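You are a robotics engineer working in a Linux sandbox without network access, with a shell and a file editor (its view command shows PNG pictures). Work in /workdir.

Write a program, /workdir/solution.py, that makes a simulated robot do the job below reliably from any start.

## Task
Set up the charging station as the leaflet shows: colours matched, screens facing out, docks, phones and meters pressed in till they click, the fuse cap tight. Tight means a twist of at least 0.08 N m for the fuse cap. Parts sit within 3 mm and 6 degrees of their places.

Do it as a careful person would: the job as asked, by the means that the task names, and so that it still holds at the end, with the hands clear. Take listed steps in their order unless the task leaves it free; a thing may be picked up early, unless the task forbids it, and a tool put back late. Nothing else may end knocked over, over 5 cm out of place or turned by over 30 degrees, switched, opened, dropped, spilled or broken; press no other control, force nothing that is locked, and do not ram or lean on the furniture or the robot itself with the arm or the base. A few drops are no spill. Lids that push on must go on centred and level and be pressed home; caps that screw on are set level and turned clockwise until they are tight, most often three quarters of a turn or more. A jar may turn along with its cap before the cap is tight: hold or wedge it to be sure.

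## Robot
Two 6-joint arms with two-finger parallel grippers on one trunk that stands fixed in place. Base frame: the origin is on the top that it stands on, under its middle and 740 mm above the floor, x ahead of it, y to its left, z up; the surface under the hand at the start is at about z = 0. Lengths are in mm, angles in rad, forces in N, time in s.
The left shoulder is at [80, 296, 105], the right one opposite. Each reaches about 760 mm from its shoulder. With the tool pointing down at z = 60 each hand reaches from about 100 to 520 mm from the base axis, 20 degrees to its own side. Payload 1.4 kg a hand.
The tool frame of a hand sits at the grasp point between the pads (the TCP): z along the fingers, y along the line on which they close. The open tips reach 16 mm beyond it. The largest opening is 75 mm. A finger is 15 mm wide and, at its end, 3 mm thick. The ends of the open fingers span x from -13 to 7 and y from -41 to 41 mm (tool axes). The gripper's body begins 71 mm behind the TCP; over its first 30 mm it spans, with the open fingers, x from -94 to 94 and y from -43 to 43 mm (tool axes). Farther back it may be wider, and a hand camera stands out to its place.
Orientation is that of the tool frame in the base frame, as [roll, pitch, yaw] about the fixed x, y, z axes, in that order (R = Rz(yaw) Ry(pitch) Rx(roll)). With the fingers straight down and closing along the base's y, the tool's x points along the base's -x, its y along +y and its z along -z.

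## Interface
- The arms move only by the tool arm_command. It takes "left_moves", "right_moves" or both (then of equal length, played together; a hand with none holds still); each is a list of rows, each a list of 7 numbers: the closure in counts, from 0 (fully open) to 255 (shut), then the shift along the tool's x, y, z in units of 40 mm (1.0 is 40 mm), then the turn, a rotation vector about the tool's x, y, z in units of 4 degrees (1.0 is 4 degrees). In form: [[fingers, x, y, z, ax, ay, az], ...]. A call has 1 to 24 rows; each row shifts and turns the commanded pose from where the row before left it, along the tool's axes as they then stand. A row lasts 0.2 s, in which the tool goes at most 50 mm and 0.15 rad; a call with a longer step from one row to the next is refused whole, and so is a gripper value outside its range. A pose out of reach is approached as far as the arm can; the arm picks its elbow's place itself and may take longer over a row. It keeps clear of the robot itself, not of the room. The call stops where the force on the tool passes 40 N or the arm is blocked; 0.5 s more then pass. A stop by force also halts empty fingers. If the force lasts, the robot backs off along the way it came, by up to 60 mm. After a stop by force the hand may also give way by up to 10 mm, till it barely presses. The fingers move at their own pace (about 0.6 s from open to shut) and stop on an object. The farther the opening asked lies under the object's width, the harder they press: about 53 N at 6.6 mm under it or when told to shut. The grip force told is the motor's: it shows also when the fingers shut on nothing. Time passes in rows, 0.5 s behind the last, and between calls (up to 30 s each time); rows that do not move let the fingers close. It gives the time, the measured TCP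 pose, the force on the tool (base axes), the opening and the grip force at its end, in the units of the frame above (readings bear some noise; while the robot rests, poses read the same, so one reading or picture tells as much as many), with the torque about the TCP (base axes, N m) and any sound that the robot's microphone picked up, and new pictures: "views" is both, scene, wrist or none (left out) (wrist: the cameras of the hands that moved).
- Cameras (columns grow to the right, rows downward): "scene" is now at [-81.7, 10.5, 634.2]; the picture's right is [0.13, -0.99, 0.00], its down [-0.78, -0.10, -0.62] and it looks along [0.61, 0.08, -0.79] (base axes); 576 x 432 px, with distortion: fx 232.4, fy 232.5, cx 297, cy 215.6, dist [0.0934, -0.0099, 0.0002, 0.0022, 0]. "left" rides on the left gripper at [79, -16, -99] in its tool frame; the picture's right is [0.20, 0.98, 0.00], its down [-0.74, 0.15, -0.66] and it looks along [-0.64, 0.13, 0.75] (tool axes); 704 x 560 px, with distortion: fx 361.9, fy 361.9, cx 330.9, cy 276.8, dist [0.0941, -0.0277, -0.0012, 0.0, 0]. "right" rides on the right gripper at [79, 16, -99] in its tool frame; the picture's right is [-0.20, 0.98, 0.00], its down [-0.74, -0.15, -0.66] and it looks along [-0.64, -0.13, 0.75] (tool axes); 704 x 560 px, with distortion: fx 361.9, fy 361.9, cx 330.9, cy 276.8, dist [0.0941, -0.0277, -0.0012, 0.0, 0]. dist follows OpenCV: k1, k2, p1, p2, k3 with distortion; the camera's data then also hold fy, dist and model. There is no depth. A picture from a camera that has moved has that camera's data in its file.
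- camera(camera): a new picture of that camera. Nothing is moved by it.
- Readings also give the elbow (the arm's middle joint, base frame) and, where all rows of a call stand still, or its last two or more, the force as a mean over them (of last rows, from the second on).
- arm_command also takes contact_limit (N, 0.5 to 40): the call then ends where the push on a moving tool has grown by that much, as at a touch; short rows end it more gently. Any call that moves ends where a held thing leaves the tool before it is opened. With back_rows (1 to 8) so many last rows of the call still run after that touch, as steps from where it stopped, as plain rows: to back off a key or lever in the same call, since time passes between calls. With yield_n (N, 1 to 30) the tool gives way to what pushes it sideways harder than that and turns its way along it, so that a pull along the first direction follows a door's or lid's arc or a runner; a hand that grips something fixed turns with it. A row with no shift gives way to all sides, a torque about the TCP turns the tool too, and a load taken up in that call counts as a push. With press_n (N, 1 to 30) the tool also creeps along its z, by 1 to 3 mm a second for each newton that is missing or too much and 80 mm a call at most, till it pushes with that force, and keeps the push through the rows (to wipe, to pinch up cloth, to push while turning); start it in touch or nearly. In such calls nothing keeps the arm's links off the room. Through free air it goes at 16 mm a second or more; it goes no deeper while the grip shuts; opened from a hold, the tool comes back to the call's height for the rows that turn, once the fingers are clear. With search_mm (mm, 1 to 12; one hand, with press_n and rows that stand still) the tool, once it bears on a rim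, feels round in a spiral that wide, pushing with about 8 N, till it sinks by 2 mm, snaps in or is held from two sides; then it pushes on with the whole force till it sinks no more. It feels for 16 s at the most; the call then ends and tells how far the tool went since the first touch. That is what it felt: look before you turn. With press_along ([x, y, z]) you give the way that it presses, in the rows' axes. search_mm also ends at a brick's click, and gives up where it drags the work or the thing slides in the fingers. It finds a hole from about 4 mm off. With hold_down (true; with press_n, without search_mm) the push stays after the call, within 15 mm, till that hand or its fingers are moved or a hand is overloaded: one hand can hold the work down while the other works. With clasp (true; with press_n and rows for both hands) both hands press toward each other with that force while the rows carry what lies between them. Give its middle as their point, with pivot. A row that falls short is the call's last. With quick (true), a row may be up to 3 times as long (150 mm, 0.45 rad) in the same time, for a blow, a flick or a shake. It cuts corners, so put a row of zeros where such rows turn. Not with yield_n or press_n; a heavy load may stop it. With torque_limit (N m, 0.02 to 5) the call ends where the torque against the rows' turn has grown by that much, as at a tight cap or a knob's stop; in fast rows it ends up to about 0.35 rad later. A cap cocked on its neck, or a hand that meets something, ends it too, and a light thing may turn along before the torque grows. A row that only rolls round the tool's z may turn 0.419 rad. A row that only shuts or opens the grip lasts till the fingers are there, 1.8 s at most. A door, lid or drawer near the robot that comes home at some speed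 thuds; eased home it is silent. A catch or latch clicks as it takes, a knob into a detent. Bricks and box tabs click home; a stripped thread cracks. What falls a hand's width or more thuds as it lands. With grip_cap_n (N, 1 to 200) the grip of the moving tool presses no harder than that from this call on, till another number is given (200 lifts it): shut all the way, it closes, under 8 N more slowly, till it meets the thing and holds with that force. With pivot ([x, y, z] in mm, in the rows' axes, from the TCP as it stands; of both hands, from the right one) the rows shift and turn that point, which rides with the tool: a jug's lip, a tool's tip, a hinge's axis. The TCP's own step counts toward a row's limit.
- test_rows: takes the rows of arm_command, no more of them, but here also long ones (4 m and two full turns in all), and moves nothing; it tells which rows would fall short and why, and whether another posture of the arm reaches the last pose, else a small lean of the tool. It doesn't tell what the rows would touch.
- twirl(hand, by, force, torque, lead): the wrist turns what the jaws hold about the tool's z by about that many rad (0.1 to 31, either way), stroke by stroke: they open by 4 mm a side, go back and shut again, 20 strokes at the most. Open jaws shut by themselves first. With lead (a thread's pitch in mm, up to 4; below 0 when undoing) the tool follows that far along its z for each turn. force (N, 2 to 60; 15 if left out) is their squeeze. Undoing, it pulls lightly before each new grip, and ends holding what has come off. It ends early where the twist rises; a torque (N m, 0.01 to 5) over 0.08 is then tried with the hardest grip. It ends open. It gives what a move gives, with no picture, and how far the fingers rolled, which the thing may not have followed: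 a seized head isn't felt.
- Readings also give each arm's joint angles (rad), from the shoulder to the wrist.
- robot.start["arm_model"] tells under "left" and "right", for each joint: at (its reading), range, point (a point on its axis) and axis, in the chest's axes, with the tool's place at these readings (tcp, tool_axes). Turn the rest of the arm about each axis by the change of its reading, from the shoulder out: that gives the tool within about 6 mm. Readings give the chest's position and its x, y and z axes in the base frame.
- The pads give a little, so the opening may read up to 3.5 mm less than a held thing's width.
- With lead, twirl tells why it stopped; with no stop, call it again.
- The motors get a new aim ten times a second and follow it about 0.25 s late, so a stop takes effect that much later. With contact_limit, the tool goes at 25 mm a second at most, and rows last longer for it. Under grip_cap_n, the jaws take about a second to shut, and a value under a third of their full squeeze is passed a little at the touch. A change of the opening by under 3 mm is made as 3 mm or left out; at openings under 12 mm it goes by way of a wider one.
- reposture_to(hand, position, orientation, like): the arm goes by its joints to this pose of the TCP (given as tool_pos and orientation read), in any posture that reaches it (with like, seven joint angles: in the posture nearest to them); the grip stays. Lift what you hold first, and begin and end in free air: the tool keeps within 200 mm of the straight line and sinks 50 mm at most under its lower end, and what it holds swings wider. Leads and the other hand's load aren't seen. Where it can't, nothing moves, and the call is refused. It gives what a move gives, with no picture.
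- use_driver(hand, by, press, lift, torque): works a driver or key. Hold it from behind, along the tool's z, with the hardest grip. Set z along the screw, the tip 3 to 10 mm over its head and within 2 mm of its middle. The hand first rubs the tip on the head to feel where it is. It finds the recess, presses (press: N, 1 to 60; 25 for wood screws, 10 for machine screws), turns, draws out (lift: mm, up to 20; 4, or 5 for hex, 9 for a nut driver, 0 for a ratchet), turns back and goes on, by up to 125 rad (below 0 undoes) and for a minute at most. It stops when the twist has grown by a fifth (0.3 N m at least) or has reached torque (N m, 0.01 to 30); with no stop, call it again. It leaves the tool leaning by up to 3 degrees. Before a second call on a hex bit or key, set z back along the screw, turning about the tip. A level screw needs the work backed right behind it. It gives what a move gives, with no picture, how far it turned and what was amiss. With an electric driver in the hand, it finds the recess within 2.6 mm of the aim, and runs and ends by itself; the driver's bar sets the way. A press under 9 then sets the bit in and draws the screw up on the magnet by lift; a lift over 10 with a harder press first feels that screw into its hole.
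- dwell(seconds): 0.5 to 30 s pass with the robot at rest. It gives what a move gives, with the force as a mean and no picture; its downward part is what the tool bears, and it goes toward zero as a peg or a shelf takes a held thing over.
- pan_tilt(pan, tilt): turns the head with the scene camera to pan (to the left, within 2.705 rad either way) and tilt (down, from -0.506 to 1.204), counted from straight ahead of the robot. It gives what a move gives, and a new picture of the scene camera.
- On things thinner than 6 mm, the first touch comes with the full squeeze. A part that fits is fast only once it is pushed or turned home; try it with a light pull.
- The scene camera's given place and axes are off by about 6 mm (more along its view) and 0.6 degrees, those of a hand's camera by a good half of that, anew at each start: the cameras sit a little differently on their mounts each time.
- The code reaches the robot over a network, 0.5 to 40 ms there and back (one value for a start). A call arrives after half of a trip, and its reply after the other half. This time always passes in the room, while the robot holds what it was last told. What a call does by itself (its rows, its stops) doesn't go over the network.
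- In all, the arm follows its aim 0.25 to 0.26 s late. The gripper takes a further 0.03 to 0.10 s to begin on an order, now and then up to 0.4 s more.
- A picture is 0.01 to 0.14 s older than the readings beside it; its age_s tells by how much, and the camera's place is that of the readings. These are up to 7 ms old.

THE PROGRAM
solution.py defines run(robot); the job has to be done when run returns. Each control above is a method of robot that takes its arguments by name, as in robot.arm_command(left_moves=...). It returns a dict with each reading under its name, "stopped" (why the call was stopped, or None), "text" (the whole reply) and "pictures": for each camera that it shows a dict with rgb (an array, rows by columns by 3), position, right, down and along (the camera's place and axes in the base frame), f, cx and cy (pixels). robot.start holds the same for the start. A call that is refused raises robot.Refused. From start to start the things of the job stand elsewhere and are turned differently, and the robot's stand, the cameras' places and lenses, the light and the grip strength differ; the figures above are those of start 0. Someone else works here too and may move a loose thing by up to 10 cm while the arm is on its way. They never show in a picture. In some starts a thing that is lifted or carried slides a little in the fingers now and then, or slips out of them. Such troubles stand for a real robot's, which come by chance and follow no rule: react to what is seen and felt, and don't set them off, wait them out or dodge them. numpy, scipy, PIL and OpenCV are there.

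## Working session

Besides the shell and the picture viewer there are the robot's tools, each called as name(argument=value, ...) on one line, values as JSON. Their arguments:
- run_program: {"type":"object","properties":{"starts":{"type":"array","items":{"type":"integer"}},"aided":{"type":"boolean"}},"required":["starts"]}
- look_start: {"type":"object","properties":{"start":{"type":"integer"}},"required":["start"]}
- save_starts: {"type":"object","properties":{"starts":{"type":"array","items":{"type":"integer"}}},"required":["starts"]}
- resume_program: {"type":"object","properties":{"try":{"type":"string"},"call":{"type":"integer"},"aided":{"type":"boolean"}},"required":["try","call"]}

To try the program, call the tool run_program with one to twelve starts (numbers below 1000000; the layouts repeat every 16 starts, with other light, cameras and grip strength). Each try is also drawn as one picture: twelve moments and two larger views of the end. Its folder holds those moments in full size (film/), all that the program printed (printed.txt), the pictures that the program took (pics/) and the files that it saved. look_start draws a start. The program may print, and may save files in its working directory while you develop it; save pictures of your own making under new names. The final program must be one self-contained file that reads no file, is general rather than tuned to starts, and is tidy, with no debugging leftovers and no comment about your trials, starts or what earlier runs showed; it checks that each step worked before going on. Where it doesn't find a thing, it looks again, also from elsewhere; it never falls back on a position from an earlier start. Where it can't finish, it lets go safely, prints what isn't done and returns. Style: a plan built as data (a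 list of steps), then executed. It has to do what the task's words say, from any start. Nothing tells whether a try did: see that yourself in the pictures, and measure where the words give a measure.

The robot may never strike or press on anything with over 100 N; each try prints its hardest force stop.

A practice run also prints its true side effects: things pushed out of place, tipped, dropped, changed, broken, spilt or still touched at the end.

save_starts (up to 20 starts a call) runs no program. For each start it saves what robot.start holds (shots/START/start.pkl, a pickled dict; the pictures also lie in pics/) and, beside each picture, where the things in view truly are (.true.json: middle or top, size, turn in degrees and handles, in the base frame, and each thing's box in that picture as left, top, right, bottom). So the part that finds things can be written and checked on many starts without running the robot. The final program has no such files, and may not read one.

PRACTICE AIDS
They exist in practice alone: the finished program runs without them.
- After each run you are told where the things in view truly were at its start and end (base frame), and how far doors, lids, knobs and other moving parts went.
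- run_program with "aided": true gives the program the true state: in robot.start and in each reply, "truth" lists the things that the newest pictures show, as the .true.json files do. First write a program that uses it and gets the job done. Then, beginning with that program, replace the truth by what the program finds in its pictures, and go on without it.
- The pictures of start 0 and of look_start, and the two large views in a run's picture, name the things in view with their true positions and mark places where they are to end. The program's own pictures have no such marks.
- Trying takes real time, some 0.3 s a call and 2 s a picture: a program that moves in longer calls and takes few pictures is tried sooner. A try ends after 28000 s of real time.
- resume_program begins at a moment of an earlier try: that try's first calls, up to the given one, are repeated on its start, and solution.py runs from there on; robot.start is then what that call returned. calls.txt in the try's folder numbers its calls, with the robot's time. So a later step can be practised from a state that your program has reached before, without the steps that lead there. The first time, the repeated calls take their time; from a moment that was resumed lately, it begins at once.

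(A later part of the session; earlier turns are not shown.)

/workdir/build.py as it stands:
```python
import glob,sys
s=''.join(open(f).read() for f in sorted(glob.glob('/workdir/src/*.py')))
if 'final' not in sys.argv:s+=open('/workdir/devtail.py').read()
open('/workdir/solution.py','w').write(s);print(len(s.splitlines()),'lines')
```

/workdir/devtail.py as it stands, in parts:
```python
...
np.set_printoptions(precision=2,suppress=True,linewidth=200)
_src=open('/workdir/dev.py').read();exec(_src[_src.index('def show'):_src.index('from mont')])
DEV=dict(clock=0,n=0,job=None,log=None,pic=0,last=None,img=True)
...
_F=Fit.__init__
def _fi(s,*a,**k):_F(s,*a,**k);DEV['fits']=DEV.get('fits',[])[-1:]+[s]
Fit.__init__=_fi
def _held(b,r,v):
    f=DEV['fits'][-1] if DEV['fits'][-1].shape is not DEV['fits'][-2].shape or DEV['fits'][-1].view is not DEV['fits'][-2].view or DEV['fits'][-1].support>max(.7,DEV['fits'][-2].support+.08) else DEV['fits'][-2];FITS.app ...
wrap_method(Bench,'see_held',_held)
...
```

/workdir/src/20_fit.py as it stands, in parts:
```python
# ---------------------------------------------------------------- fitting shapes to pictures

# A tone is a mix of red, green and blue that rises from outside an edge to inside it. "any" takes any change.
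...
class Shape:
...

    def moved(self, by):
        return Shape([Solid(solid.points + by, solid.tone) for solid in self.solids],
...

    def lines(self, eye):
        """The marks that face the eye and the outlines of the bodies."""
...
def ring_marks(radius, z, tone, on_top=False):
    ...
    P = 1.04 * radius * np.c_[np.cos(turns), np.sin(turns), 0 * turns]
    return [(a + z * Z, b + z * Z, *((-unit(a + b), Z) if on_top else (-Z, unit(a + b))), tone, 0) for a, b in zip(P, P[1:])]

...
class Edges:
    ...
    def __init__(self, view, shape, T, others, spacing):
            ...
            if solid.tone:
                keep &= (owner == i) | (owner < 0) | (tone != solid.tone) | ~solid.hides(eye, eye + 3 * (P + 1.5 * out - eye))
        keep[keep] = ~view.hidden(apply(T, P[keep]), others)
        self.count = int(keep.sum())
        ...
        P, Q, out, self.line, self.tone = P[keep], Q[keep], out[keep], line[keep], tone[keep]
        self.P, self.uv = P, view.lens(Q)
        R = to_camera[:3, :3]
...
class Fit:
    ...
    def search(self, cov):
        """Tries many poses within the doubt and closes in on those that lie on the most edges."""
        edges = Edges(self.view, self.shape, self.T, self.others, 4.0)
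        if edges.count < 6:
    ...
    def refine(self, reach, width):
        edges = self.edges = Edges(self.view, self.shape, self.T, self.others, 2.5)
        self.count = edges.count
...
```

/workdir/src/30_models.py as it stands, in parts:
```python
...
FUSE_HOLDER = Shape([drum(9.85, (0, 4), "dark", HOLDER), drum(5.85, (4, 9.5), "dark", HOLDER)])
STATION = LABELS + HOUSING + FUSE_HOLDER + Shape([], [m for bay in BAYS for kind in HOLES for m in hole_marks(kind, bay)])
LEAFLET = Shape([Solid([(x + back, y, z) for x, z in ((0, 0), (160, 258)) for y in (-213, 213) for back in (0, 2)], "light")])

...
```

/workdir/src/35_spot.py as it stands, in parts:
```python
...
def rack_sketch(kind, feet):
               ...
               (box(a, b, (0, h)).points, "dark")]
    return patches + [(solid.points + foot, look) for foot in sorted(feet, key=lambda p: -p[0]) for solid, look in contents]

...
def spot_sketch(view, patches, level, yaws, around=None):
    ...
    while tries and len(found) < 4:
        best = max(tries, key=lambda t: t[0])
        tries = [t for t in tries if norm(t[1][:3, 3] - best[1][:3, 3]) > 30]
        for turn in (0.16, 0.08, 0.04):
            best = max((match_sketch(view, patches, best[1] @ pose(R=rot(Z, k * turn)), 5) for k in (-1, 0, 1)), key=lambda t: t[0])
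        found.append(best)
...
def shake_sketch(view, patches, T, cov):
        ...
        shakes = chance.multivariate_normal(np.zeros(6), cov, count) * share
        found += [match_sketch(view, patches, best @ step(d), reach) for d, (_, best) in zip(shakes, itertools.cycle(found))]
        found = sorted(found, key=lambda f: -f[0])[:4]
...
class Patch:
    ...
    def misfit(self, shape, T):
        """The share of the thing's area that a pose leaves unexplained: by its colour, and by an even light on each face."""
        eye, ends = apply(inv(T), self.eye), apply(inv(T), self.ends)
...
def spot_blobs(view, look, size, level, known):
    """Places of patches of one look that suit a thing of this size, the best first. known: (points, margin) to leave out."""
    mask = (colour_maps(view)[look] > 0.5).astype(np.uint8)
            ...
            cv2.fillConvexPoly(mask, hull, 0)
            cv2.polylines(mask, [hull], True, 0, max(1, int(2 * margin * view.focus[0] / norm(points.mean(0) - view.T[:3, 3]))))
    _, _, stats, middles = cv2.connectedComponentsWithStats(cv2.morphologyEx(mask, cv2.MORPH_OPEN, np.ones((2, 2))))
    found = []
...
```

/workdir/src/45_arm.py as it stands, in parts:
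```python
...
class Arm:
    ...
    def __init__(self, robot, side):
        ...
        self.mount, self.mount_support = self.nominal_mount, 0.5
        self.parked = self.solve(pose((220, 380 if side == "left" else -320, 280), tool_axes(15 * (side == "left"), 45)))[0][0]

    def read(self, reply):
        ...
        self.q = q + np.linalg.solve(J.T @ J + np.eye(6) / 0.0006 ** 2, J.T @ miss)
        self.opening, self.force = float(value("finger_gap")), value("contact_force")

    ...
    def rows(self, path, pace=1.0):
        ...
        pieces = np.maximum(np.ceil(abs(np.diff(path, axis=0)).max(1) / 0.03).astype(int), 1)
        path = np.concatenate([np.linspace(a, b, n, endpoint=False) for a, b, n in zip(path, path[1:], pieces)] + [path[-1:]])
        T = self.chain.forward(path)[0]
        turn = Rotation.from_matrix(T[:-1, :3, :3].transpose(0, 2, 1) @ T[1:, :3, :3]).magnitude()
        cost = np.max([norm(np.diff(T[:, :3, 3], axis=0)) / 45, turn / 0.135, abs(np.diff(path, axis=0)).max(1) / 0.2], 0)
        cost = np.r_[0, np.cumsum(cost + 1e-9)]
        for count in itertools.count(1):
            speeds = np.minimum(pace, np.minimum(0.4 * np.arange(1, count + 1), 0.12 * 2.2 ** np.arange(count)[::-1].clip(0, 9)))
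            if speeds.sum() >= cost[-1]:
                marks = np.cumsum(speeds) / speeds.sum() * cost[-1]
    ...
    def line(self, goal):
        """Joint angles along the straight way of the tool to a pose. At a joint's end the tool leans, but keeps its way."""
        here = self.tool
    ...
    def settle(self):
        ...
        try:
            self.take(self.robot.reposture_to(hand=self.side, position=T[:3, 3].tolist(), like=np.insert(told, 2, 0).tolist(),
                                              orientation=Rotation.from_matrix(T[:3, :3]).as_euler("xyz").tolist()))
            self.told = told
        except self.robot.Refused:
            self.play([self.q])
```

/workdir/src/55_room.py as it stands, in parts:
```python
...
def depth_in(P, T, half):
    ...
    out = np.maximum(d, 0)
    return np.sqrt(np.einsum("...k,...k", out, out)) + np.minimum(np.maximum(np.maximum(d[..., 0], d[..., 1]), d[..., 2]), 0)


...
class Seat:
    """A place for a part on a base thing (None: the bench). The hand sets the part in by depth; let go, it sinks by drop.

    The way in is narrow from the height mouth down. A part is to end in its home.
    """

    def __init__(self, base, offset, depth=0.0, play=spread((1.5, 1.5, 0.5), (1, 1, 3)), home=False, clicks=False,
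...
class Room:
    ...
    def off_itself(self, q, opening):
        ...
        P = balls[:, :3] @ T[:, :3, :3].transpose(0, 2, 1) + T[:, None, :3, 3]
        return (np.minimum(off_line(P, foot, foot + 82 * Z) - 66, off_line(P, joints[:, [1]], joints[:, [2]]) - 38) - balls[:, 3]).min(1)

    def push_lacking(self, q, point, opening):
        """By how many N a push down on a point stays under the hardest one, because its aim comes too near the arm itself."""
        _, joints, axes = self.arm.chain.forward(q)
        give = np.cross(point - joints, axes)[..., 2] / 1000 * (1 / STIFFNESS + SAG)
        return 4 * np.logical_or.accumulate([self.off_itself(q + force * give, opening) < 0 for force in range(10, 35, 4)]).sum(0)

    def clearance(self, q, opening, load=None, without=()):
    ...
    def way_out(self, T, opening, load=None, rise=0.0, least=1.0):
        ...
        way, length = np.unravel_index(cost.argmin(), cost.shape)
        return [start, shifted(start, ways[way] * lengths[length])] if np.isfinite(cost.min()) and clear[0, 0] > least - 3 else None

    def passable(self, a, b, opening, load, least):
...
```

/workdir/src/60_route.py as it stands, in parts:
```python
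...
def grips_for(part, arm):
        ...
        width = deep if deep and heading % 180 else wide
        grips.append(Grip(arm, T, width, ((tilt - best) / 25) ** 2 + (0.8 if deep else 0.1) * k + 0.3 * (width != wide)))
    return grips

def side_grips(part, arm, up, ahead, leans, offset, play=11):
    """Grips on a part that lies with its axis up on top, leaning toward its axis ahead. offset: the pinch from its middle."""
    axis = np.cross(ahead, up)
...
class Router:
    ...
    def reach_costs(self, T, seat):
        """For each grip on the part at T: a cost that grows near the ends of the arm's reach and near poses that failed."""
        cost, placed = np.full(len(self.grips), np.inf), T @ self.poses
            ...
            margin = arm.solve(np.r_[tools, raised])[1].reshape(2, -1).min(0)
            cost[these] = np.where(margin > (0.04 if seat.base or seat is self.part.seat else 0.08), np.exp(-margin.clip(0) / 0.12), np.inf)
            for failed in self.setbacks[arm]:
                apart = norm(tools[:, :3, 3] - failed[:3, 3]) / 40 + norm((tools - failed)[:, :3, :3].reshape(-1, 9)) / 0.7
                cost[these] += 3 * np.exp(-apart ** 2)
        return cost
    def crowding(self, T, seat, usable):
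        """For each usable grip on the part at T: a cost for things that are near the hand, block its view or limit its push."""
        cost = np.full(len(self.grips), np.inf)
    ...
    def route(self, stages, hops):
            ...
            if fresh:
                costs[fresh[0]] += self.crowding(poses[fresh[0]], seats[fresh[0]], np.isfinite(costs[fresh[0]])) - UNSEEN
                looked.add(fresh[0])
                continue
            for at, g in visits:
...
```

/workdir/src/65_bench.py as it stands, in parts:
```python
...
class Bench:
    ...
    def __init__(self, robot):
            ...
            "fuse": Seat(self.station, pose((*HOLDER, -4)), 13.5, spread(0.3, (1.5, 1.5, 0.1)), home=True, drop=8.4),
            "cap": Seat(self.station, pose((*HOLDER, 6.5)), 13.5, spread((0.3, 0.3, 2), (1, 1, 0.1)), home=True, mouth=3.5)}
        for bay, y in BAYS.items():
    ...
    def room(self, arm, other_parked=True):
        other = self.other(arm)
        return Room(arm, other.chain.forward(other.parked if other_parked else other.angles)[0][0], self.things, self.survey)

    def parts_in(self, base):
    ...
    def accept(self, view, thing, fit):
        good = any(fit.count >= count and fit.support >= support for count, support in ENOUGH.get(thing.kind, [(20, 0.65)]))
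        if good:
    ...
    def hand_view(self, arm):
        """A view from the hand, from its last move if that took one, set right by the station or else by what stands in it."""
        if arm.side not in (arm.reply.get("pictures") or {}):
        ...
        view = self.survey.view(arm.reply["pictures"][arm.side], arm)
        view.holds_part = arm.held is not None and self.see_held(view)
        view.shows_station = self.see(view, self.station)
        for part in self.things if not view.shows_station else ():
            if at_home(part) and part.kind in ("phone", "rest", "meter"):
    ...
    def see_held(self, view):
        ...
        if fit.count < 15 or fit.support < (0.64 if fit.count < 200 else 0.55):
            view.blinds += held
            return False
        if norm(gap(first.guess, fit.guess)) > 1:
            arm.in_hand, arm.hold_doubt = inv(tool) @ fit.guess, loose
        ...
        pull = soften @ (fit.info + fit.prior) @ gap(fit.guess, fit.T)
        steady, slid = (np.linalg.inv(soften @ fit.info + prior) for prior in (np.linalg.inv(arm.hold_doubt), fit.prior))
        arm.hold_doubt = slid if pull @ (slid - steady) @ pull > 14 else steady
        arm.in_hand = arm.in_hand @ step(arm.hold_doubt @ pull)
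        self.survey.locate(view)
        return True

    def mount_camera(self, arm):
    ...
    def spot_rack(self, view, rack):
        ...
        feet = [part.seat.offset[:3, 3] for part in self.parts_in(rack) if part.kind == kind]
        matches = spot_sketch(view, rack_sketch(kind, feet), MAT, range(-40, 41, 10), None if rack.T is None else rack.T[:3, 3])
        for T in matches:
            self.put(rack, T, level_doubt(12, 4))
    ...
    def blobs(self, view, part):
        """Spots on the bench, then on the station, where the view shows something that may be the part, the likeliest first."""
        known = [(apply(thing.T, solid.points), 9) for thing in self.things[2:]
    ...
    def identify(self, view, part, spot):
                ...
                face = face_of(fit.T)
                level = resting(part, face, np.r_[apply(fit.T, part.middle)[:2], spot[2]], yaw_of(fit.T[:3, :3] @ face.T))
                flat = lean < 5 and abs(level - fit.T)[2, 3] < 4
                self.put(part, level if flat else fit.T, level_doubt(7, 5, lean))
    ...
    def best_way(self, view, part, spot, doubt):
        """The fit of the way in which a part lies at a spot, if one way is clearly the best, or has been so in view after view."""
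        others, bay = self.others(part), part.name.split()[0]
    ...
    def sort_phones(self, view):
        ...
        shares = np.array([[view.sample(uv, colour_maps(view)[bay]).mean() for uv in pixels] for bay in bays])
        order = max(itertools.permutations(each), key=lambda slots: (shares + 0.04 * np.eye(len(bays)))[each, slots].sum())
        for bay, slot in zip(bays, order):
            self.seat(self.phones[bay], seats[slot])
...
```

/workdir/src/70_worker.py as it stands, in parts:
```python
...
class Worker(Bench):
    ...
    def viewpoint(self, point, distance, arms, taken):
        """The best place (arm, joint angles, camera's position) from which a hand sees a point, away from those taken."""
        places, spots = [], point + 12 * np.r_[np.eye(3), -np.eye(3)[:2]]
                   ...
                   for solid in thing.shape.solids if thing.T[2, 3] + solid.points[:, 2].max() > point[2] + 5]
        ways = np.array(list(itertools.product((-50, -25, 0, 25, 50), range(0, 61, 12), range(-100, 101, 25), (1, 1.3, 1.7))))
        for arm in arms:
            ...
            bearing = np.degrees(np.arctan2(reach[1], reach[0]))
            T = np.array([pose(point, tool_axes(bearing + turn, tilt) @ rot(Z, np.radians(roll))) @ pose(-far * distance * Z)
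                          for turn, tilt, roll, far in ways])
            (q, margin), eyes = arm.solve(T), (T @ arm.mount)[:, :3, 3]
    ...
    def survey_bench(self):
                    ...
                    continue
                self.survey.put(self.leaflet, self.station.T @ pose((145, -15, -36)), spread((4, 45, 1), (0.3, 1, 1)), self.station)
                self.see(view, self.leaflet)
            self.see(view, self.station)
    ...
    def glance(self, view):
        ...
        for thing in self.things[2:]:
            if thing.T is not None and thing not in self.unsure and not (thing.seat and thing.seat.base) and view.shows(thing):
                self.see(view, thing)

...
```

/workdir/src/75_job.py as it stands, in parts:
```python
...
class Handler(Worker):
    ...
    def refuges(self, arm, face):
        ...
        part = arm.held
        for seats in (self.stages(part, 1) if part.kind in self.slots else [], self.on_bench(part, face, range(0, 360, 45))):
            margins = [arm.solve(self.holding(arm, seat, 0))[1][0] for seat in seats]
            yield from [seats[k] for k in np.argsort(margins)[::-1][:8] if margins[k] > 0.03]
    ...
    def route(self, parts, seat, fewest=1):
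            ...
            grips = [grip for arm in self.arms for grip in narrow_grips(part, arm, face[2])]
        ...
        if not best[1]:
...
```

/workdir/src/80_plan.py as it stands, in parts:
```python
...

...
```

```bash
cd /workdir; rm -rf src_031; cp -r src src_031; cp solution.py /tmp/before.py; cat > /tmp/e.py <<'E'
import sys;sys.path.insert(0,'/workdir')
from ed import Ed
def wrap(e,a,b,indent):
    """break between a and b"""
    e.rep(a+' '+b,a+'\n'+' '*indent+b)
with Ed('00_head.py') as e:
    e.rep('import collections\n','''"""Sets up the charging station: the fuse and its cap, then the back rests, docks, phones and meters.

Things are found by fitting the edges of their shapes to the cameras' pictures. A Kalman filter over these fits keeps
the poses of all things and the errors of both arms. Each part is carried by the grips that a router picks for it, by
way of other places if need be, and is felt into its seat and pressed home. Job.plan lists the steps; run takes them.
Lengths are in mm, poses are 4 x 4 matrices in the robot's base frame.
"""
import collections
''')
with Ed('10_geometry.py') as e:
    e.rep('"""At which share of the way from eye to each of the points P this body begins (1: nowhere), and by which face."""',
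          '"""At which share of the way from eye to each point P this body begins (1: nowhere), and by which face."""')
    e.rep('for x, y in ring for h in z], tone)\n','for x, y in ring for h in z], tone)\n\n')
with Ed('20_fit.py') as e:
    e.rep('# ---------------------------------------------------------------- fitting','\n# ---------------------------------------------------------------- fitting')
    wrap(e,'(-Z, unit(a + b))), tone, 0)','for a, b in zip(P, P[1:])]',12)
    e.rep('''                keep &= (owner == i) | (owner < 0) | (tone != solid.tone) | ~solid.hides(eye, eye + 3 * (P + 1.5 * out - eye))
''','''                backed = solid.hides(eye, eye + 3 * (P + 1.5 * out - eye))
                keep &= (owner == i) | (owner < 0) | (tone != solid.tone) | ~backed
''')
    e.cut('    def moved(self, by):','    def lines(self, eye):','')
    e.rep('self.P, self.uv = P, view.lens(Q)','self.uv = view.lens(Q)')
    e.rep('edges = self.edges = Edges(','edges = Edges(')
with Ed('30_models.py') as e:
    e.rep('STATION = LABELS + HOUSING + FUSE_HOLDER + Shape([], [m for bay in BAYS for kind in HOLES for m in hole_marks(kind, bay)])',
          'MOUTHS = Shape([], [m for bay in BAYS for kind in HOLES for m in hole_marks(kind, bay)])\nSTATION = LABELS + HOUSING + FUSE_HOLDER + MOUTHS')
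    wrap(e,'for x, z in ((0, 0), (160, 258))','for y in (-213, 213) for back',24)
with Ed('35_spot.py') as e:
    wrap(e,'for foot in sorted(feet, key=lambda p: -p[0])','for solid, look in contents]',22)
    wrap(e,'for k in (-1, 0, 1)),','key=lambda t: t[0])',23)
    wrap(e,'best @ step(d), reach)','for d, (_, best) in',18)
    e.rep('"""The share of the thing\'s area that a pose leaves unexplained: by its colour, and by an even light on each face."""',
          '"""The share of the thing\'s area that a pose leaves unexplained: by colour, and by even light on each face."""')
    e.rep('"""Places of patches of one look that suit a thing of this size, the best first. known: (points, margin) to leave out."""',
          '"""Places of patches of one look and about this size, the best first. known: (points, margin) to leave out."""')
    e.rep('''            cv2.polylines(mask, [hull], True, 0, max(1, int(2 * margin * view.focus[0] / norm(points.mean(0) - view.T[:3, 3]))))
''','''            width = int(2 * margin * view.focus[0] / norm(points.mean(0) - view.T[:3, 3]))
            cv2.polylines(mask, [hull], True, 0, max(1, width))
''')
with Ed('45_arm.py') as e:
    e.rep('''        self.parked = self.solve(pose((220, 380 if side == "left" else -320, 280), tool_axes(15 * (side == "left"), 45)))[0][0]
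''','''        y, heading = (380, 15) if side == "left" else (-320, 0)
        self.parked = self.solve(pose((220, y, 280), tool_axes(heading, 45)))[0][0]
''')
    wrap(e,'for a, b, n in zip(path, path[1:], pieces)]','+ [path[-1:]])',30)
    e.rep('''        cost = np.max([norm(np.diff(T[:, :3, 3], axis=0)) / 45, turn / 0.135, abs(np.diff(path, axis=0)).max(1) / 0.2], 0)
        cost = np.r_[0, np.cumsum(cost + 1e-9)]
''','''        shift, swing = norm(np.diff(T[:, :3, 3], axis=0)), abs(np.diff(path, axis=0)).max(1)
        cost = np.r_[0, np.cumsum(np.max([shift / 45, turn / 0.135, swing / 0.2], 0) + 1e-9)]
''')
    e.rep('''            speeds = np.minimum(pace, np.minimum(0.4 * np.arange(1, count + 1), 0.12 * 2.2 ** np.arange(count)[::-1].clip(0, 9)))
''','''            rising, falling = 0.4 * np.arange(1, count + 1), 0.12 * 2.2 ** np.arange(count)[::-1].clip(0, 9)
            speeds = np.minimum(pace, np.minimum(rising, falling))
''')
    e.rep('"""Joint angles along the straight way of the tool to a pose. At a joint\'s end the tool leans, but keeps its way."""',
          '"""Joint angles along the tool\'s straight way to a pose. At a joint\'s end it leans, but keeps its way."""')
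    e.rep('''            self.take(self.robot.reposture_to(hand=self.side, position=T[:3, 3].tolist(), like=np.insert(told, 2, 0).tolist(),
                                              orientation=Rotation.from_matrix(T[:3, :3]).as_euler("xyz").tolist()))
''','''            self.take(self.robot.reposture_to(hand=self.side, position=T[:3, 3].tolist(),
                                              orientation=Rotation.from_matrix(T[:3, :3]).as_euler("xyz").tolist(),
                                              like=np.insert(told, 2, 0).tolist()))
''')
    e.rep('self.opening, self.force = float(value("finger_gap")), value("contact_force")','self.opening = float(value("finger_gap"))')
with Ed('50_survey.py') as e:
    e.rep('ERROR_DOUBT = np.array([[35, 25, 25, 50, 40, 70], [0.1, 1.5, 2.5, 6, 6, 3], [1.2, 1, 1, 1.2, 1.2, 1.2], [2.5, 2, 2.5, 4, 4, 4]]) / 1000',
          '# Per joint: the doubt of its offset, its sag, its backlash and the local rest.\nERROR_DOUBT = np.array([[35, 25, 25, 50, 40, 70], [0.1, 1.5, 2.5, 6, 6, 3],\n                        [1.2, 1, 1, 1.2, 1.2, 1.2], [2.5, 2, 2.5, 4, 4, 4]]) / 1000')
    wrap(e,'{key: np.arange(end - size, end)','for key, size, end in',21)
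with Ed('55_room.py') as e:
    e.rep('''    return np.sqrt(np.einsum("...k,...k", out, out)) + np.minimum(np.maximum(np.maximum(d[..., 0], d[..., 1]), d[..., 2]), 0)
''','''    within = np.minimum(np.maximum(np.maximum(d[..., 0], d[..., 1]), d[..., 2]), 0)
    return np.sqrt(np.einsum("...k,...k", out, out)) + within
''')
    e.rep('''"""A place for a part on a base thing (None: the bench). The hand sets the part in by depth; let go, it sinks by drop.

    The way in is narrow from the height mouth down. A part is to end in its home.
''','''"""A place for a part on a base thing (None: the bench).

    The hand sets the part in by depth; let go, it sinks by drop. The way in is narrow from the height mouth down.
    A part is to end in its home.
''')
    e.rep('''        return (np.minimum(off_line(P, foot, foot + 82 * Z) - 66, off_line(P, joints[:, [1]], joints[:, [2]]) - 38) - balls[:, 3]).min(1)
''','''        off = np.minimum(off_line(P, foot, foot + 82 * Z) - 66, off_line(P, joints[:, [1]], joints[:, [2]]) - 38)
        return (off - balls[:, 3]).min(1)
''')
    e.rep('"""By how many N a push down on a point stays under the hardest one, because its aim comes too near the arm itself."""',
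          '"""By how many N a push down on a point falls short, because its aim comes too near the arm itself."""')
    e.rep('''        return 4 * np.logical_or.accumulate([self.off_itself(q + force * give, opening) < 0 for force in range(10, 35, 4)]).sum(0)
''','''        halted = [self.off_itself(q + force * give, opening) < 0 for force in range(10, 35, 4)]
        return 4 * np.logical_or.accumulate(halted).sum(0)
''')
    e.rep('''        return [start, shifted(start, ways[way] * lengths[length])] if np.isfinite(cost.min()) and clear[0, 0] > least - 3 else None
''','''        found = np.isfinite(cost.min()) and clear[0, 0] > least - 3
        return [start, shifted(start, ways[way] * lengths[length])] if found else None
''')
with Ed('60_route.py') as e:
    e.rep('''        grips.append(Grip(arm, T, width, ((tilt - best) / 25) ** 2 + (0.8 if deep else 0.1) * k + 0.3 * (width != wide)))
''','''        cost = ((tilt - best) / 25) ** 2 + (0.8 if deep else 0.1) * k + 0.3 * (width != wide)
        grips.append(Grip(arm, T, width, cost))
''')
    e.rep('"""Grips on a part that lies with its axis up on top, leaning toward its axis ahead. offset: the pinch from its middle."""',
          '"""Grips on a part that lies with its axis up on top. They lean toward its axis ahead, offset from its middle."""')
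    e.rep('"""For each grip on the part at T: a cost that grows near the ends of the arm\'s reach and near poses that failed."""',
          '"""For each grip on the part at T: a cost that grows near the ends of reach and near poses that failed."""')
    e.rep('''            cost[these] = np.where(margin > (0.04 if seat.base or seat is self.part.seat else 0.08), np.exp(-margin.clip(0) / 0.12), np.inf)
''','''            least = 0.04 if seat.base or seat is self.part.seat else 0.08
            cost[these] = np.where(margin > least, np.exp(-margin.clip(0) / 0.12), np.inf)
''')
    e.rep('''                apart = norm(tools[:, :3, 3] - failed[:3, 3]) / 40 + norm((tools - failed)[:, :3, :3].reshape(-1, 9)) / 0.7
''','''                off = tools - failed
                apart = norm(off[:, :3, 3]) / 40 + norm(off[:, :3, :3].reshape(-1, 9)) / 0.7
''')
    e.rep('"""For each usable grip on the part at T: a cost for things that are near the hand, block its view or limit its push."""',
          '"""For each usable grip on the part at T: a cost for what is near the hand, blinds it or limits its push."""')
    e.rep('''                costs[fresh[0]] += self.crowding(poses[fresh[0]], seats[fresh[0]], np.isfinite(costs[fresh[0]])) - UNSEEN
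                looked.add(fresh[0])
''','''                at = fresh[0]
                costs[at] += self.crowding(poses[at], seats[at], np.isfinite(costs[at])) - UNSEEN
                looked.add(at)
''')
with Ed('65_bench.py') as e:
    wrap(e,'spread((0.3, 0.3, 2), (1, 1, 0.1)),','home=True, mouth=3.5)}',24)
    e.rep('''        return Room(arm, other.chain.forward(other.parked if other_parked else other.angles)[0][0], self.things, self.survey)
''','''        other_hand = other.chain.forward(other.parked if other_parked else other.angles)[0][0]
        return Room(arm, other_hand, self.things, self.survey)
''')
    wrap(e,'fit.count >= count and fit.support >= support','for count, support in',19)
    e.rep('"""A view from the hand, from its last move if that took one, set right by the station or else by what stands in it."""',
          '"""A view from the hand (its last move may have taken one), set right by the station or what stands in it."""')
    wrap(e,'(np.linalg.inv(soften @ fit.info + prior)','for prior in',24)
    e.rep('''        matches = spot_sketch(view, rack_sketch(kind, feet), MAT, range(-40, 41, 10), None if rack.T is None else rack.T[:3, 3])
''','''        around = None if rack.T is None else rack.T[:3, 3]
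        matches = spot_sketch(view, rack_sketch(kind, feet), MAT, range(-40, 41, 10), around)
''')
    e.rep('"""Spots on the bench, then on the station, where the view shows something that may be the part, the likeliest first."""',
          '"""Spots on the bench, then on the station, where a view shows what may be the part, the likeliest first."""')
    e.rep('''                level = resting(part, face, np.r_[apply(fit.T, part.middle)[:2], spot[2]], yaw_of(fit.T[:3, :3] @ face.T))
''','''                ground = np.r_[apply(fit.T, part.middle)[:2], spot[2]]
                level = resting(part, face, ground, yaw_of(fit.T[:3, :3] @ face.T))
''')
    e.rep('"""The fit of the way in which a part lies at a spot, if one way is clearly the best, or has been so in view after view."""',
          '"""The fit of the way that a part lies at a spot, if one way is best: clearly, or in view after view."""')
    e.rep('''        order = max(itertools.permutations(each), key=lambda slots: (shares + 0.04 * np.eye(len(bays)))[each, slots].sum())
''','''        scores = shares + 0.04 * np.eye(len(bays))
        order = max(itertools.permutations(each), key=lambda slots: scores[each, slots].sum())
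''')
    e.rep('''        view.holds_part = arm.held is not None and self.see_held(view)
''','''        if arm.held:
            self.see_held(view)
''')
    e.rep('''            view.blinds += held
            return False
''','''            view.blinds += held
            return
''')
    e.rep('''        self.survey.locate(view)
        return True
''','''        self.survey.locate(view)
''')
with Ed('70_worker.py') as e:
    e.rep('"""The best place (arm, joint angles, camera\'s position) from which a hand sees a point, away from those taken."""',
          '"""The best place (arm, joint angles, eye) from which a hand sees a point, away from those taken."""')
    wrap(e,'range(0, 61, 12), range(-100, 101, 25),','(1, 1.3, 1.7))))',47)
    e.rep(''' @ rot(Z, np.radians(roll))) @ pose(-far * distance * Z)
                          for turn''',''' @ rot(Z, np.radians(roll)))
                          @ pose(-far * distance * Z) for turn''')
    e.rep('''                self.survey.put(self.leaflet, self.station.T @ pose((145, -15, -36)), spread((4, 45, 1), (0.3, 1, 1)), self.station)
''','''                behind = self.station.T @ pose((145, -15, -36))
                self.survey.put(self.leaflet, behind, spread((4, 45, 1), (0.3, 1, 1)), self.station)
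''')
    e.rep('''            if thing.T is not None and thing not in self.unsure and not (thing.seat and thing.seat.base) and view.shows(thing):
''','''            on_bench = thing.T is not None and not (thing.seat and thing.seat.base)
            if on_bench and thing not in self.unsure and view.shows(thing):
''')
with Ed('75_job.py') as e:
    e.rep('''        for seats in (self.stages(part, 1) if part.kind in self.slots else [], self.on_bench(part, face, range(0, 360, 45))):
''','''        own = self.stages(part, 1) if part.kind in self.slots else []
        for seats in (own, self.on_bench(part, face, range(0, 360, 45))):
''')
    e.rep('''            best = (*Router(part, grips, self.on_bench(part, face, range(0, 360, 60)), rooms, self.setbacks).route((), 1), part)
''','''            router = Router(part, grips, self.on_bench(part, face, range(0, 360, 60)), rooms, self.setbacks)
            best = (*router.route((), 1), part)
''')
    e.rep('''        arm.in_hand, arm.hold_doubt, arm.clicked = squared(in_hand, apply(grip.T, PINCH), part.kind in ROUND), None, False
''','''        arm.in_hand = squared(in_hand, apply(grip.T, PINCH), part.kind in ROUND)
        arm.hold_doubt, arm.clicked = None, False
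''')
    e.rep('''        part = arm.held
        way = self.room(arm).way_out(self.holding(arm, seat, 0), arm.opening, (part, arm.in_hand), seat.depth + 10, least=-1)
''','''        part, seated = arm.held, self.holding(arm, seat, 0)
        way = self.room(arm).way_out(seated, arm.opening, (part, arm.in_hand), seat.depth + 10, least=-1)
''')
    e.rep('"""Brings the part\'s foot into the mouth of its seat. It is in once it is seen there, or holds against a light pull."""',
          '"""Brings the part\'s foot into its seat. It is in once it is seen there, or holds against a light pull."""')
    e.rep('"""Carries one of the parts one leg of its way into a seat, and tells which. One that slides at once is put back."""',
          '"""Carries one of the parts a leg of its way into a seat, and tells which. If it slides, it is put back."""')
with Ed('80_plan.py') as e:
    e.rep('''                    cost = tilt / 15 + abs(headings[part].mean()) / 40 + 3 * np.exp(-margin[part].min() / 0.12) - 4 * np.log(count)
                    strokes.append((cost, arm, tilt, headings[part]))
''','''                    cost = tilt / 15 + abs(headings[part].mean()) / 40 + 3 * np.exp(-margin[part].min() / 0.12)
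                    strokes.append((cost - 4 * np.log(count), arm, tilt, headings[part]))
''')
    e.rep('''            rack = self.racks[kind]
            return sorted(BAYS, key=lambda bay: 0 if rack.T is None else -norm(self.seats[kind, bay].T[:3, 3] - rack.T[:3, 3]))
''','''            rack = self.racks[kind].T
            return sorted(BAYS, key=lambda bay: 0 if rack is None else -norm((self.seats[kind, bay].T - rack)[:3, 3]))

        def fill(what, parts, bay):
            return Step(what, self.install, (parts, self.seats[parts[0].kind, bay]))
''')
    e.rep('''            [Step(f"the {bay} bay's back rest", self.install, (self.rests, self.seats["rest", bay])) for bay in far_first("rest")],
            [Step(f"the {bay} dock", self.install, ([self.docks[bay]], self.seats["dock", bay])) for bay in BAYS],
            [Step(f"the {bay} phone", self.install, ([self.phones[bay]], self.seats["phone", bay])) for bay in front_first],
            [Step(f"the {bay} bay's meter", self.install, (self.meters, self.seats["meter", bay])) for bay in far_first("meter")],
''','''            [fill(f"the {bay} bay's back rest", self.rests, bay) for bay in far_first("rest")],
            [fill(f"the {bay} dock", [self.docks[bay]], bay) for bay in BAYS],
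            [fill(f"the {bay} phone", [self.phones[bay]], bay) for bay in front_first],
            [fill(f"the {bay} bay's meter", self.meters, bay) for bay in far_first("meter")],
''')
E
python /tmp/e.py
python - <<'E'
import re,glob
# two blank lines before each section rule
fs=sorted(glob.glob('/workdir/src/*.py'))
for i,f in enumerate(fs):
    s=open(f).read().strip('\n')+'\n'
    open(f,'w').write(s if i==0 else ('\n' if i==1 else '\n\n')+s)
s=open('/workdir/devtail.py').read()
if 'Arm.force=' not in s:
    s=s.replace("FITS=[]\n","""FITS=[]
Arm.force=property(lambda a:np.array(a.reply[a.side+'_contact_force']))
_E=Edges.__init__
def _ei(s,*a,**k):_E(s,*a,**k);DEV['edges']=s
Edges.__init__=_ei
""").replace("def _fi(s,*a,**k):_F(s,*a,**k);","def _fi(s,*a,**k):_F(s,*a,**k);s.edges=DEV['edges'];").replace("say('   held',r,f.count","say('   held',len(v.blinds)>1,f.count")
    open('/workdir/devtail.py','w').write(s)
E
python build.py final; awk 'length>120{print FNR": "$0}' solution.py; python -c "import ast;ast.parse(open('/workdir/solution.py').read())"; cat g1.py | head -30; cat rp.py | head -20
```

```text
2410 lines
from dev import *
from snap import *
from t import tape
def pic(tp,n,side):
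    p=dict(tp[n][2]['pictures'][side]);p['rgb']=cv2.imdecode(p['rgb'],1);return p
if __name__=='__main__':
  tp=tape('runs/022_start40')
  e=snap_load('runs/022_start40/snap/609.pkl',globals());print(e.arms[1].errors[0],e.arms[0].errors[0],e.station.T[:3,3])
  for n in (11,13,15,17,19):
    j=snap_load('runs/022_start40/snap/7.pkl',globals());a=j.arms[1];a.read(tp[n][2]);v=j.survey.view(pic(tp,n,'right'),a)
    b=e.arms[1];b.read(tp[n][2]);true=inv(b.tool@b.mount)@e.station.T;d=gap(j.station.T,v.T@true);C=j.survey.doubt(v,j.station)
    print(n,d*np.repeat([1,57.3],3),np.sqrt(np.diag(C))*np.repeat([1,57.3],3),'mahal %.1f'%np.sqrt(d@np.linalg.solve(C+spread(1,.3),d)),[gap(v.T@true,T)[[0,1,5]].round(2) for T in spot_sketch(v,station_sketch(),STATION_TOP,(-8,0,8),j.station.T[:3,3])])
"""offline replay of a run with its own source; returns the namespace and all (view, thing, fit)"""
import pickle,os,sys
def replay(d,exp=None,upto=10**9,keep=lambda t:True):
    g={};src=open(d+'/solution.py').read();exec(src,g);g['DEV']['log']=open('/dev/null','w');g['DEV']['img']=False
    out=[];B=g['Bench'];old=B.accept
    def acc(b,v,t,f):
        g['JOB']=b
        if keep(t):out.append((g['DEV']['n'],v,t,f,b.station.T.copy() if b.station.T is not None else None,t.seat))
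        if g['DEV']['n']>upto:raise EOFError
        return old(b,v,t,f)
    B.accept=acc
    r=g['Tap'](g['Replay'](d))
    e=exp or (d+'/exp.py' if os.path.exists(d+'/exp.py') else None)
    try:
        if e:exec(open(e).read(),g);g['experiment'](r,int(d.split('start')[-1]))
        else:g['_run'](r)
    except (EOFError,g['Trouble']):pass
    return g,out
```

```bash
cd /workdir; python build.py; ls -d runs/031*; cat > /tmp/rep.py <<'E'
import pickle,sys,numpy as np,cv2,os
d=sys.argv[1];os.makedirs('/tmp/rp',exist_ok=True);os.chdir('/tmp/rp')
g={};exec(open('/workdir/solution.py').read(),g);g['DEV']['log']=open('/tmp/rp/log','w');g['DEV']['img']=False
worst=[0,0]
def ga(s,name):
    def call(**k):
        n,k0,rep=pickle.load(s.f);assert n==name,(n,name,worst);worst[1]+=1
        for key in k0:
            if key.endswith('moves'):worst[0]=max(worst[0],abs(np.array(k[key])-np.array(k0[key])).max())
        for p in rep['pictures'].values():p['rgb']=cv2.imdecode(p['rgb'],1)
        return rep
    return call
g['Replay'].__getattr__=ga
r=g['Tap'](g['Replay'](d));exec(open(d+'/exp.py').read(),g)
try:g['experiment'](r,int(d.split('start')[-1]))
except EOFError:pass
print(worst)
E
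timeout 500 python /tmp/rep.py /workdir/runs/031_start74 2>&1 | tail -5
```

```text
2515 lines
runs/031_start72
runs/031_start73
runs/031_start74
runs/031_start75
runs/031_start76
runs/031_start77
LOST green dock [431. -61.  71.] #243
the blue dock: the blue dock slipped out of the hand
LOST blue dock [405. -96.  75.] #300
drops 4 undone []
[0, 351]
```

```bash
cd /workdir; python build.py final; cp solution.py final_v1.py; grep -n "open(\|pickle\|truth" solution.py
```

```text
2410 lines
```

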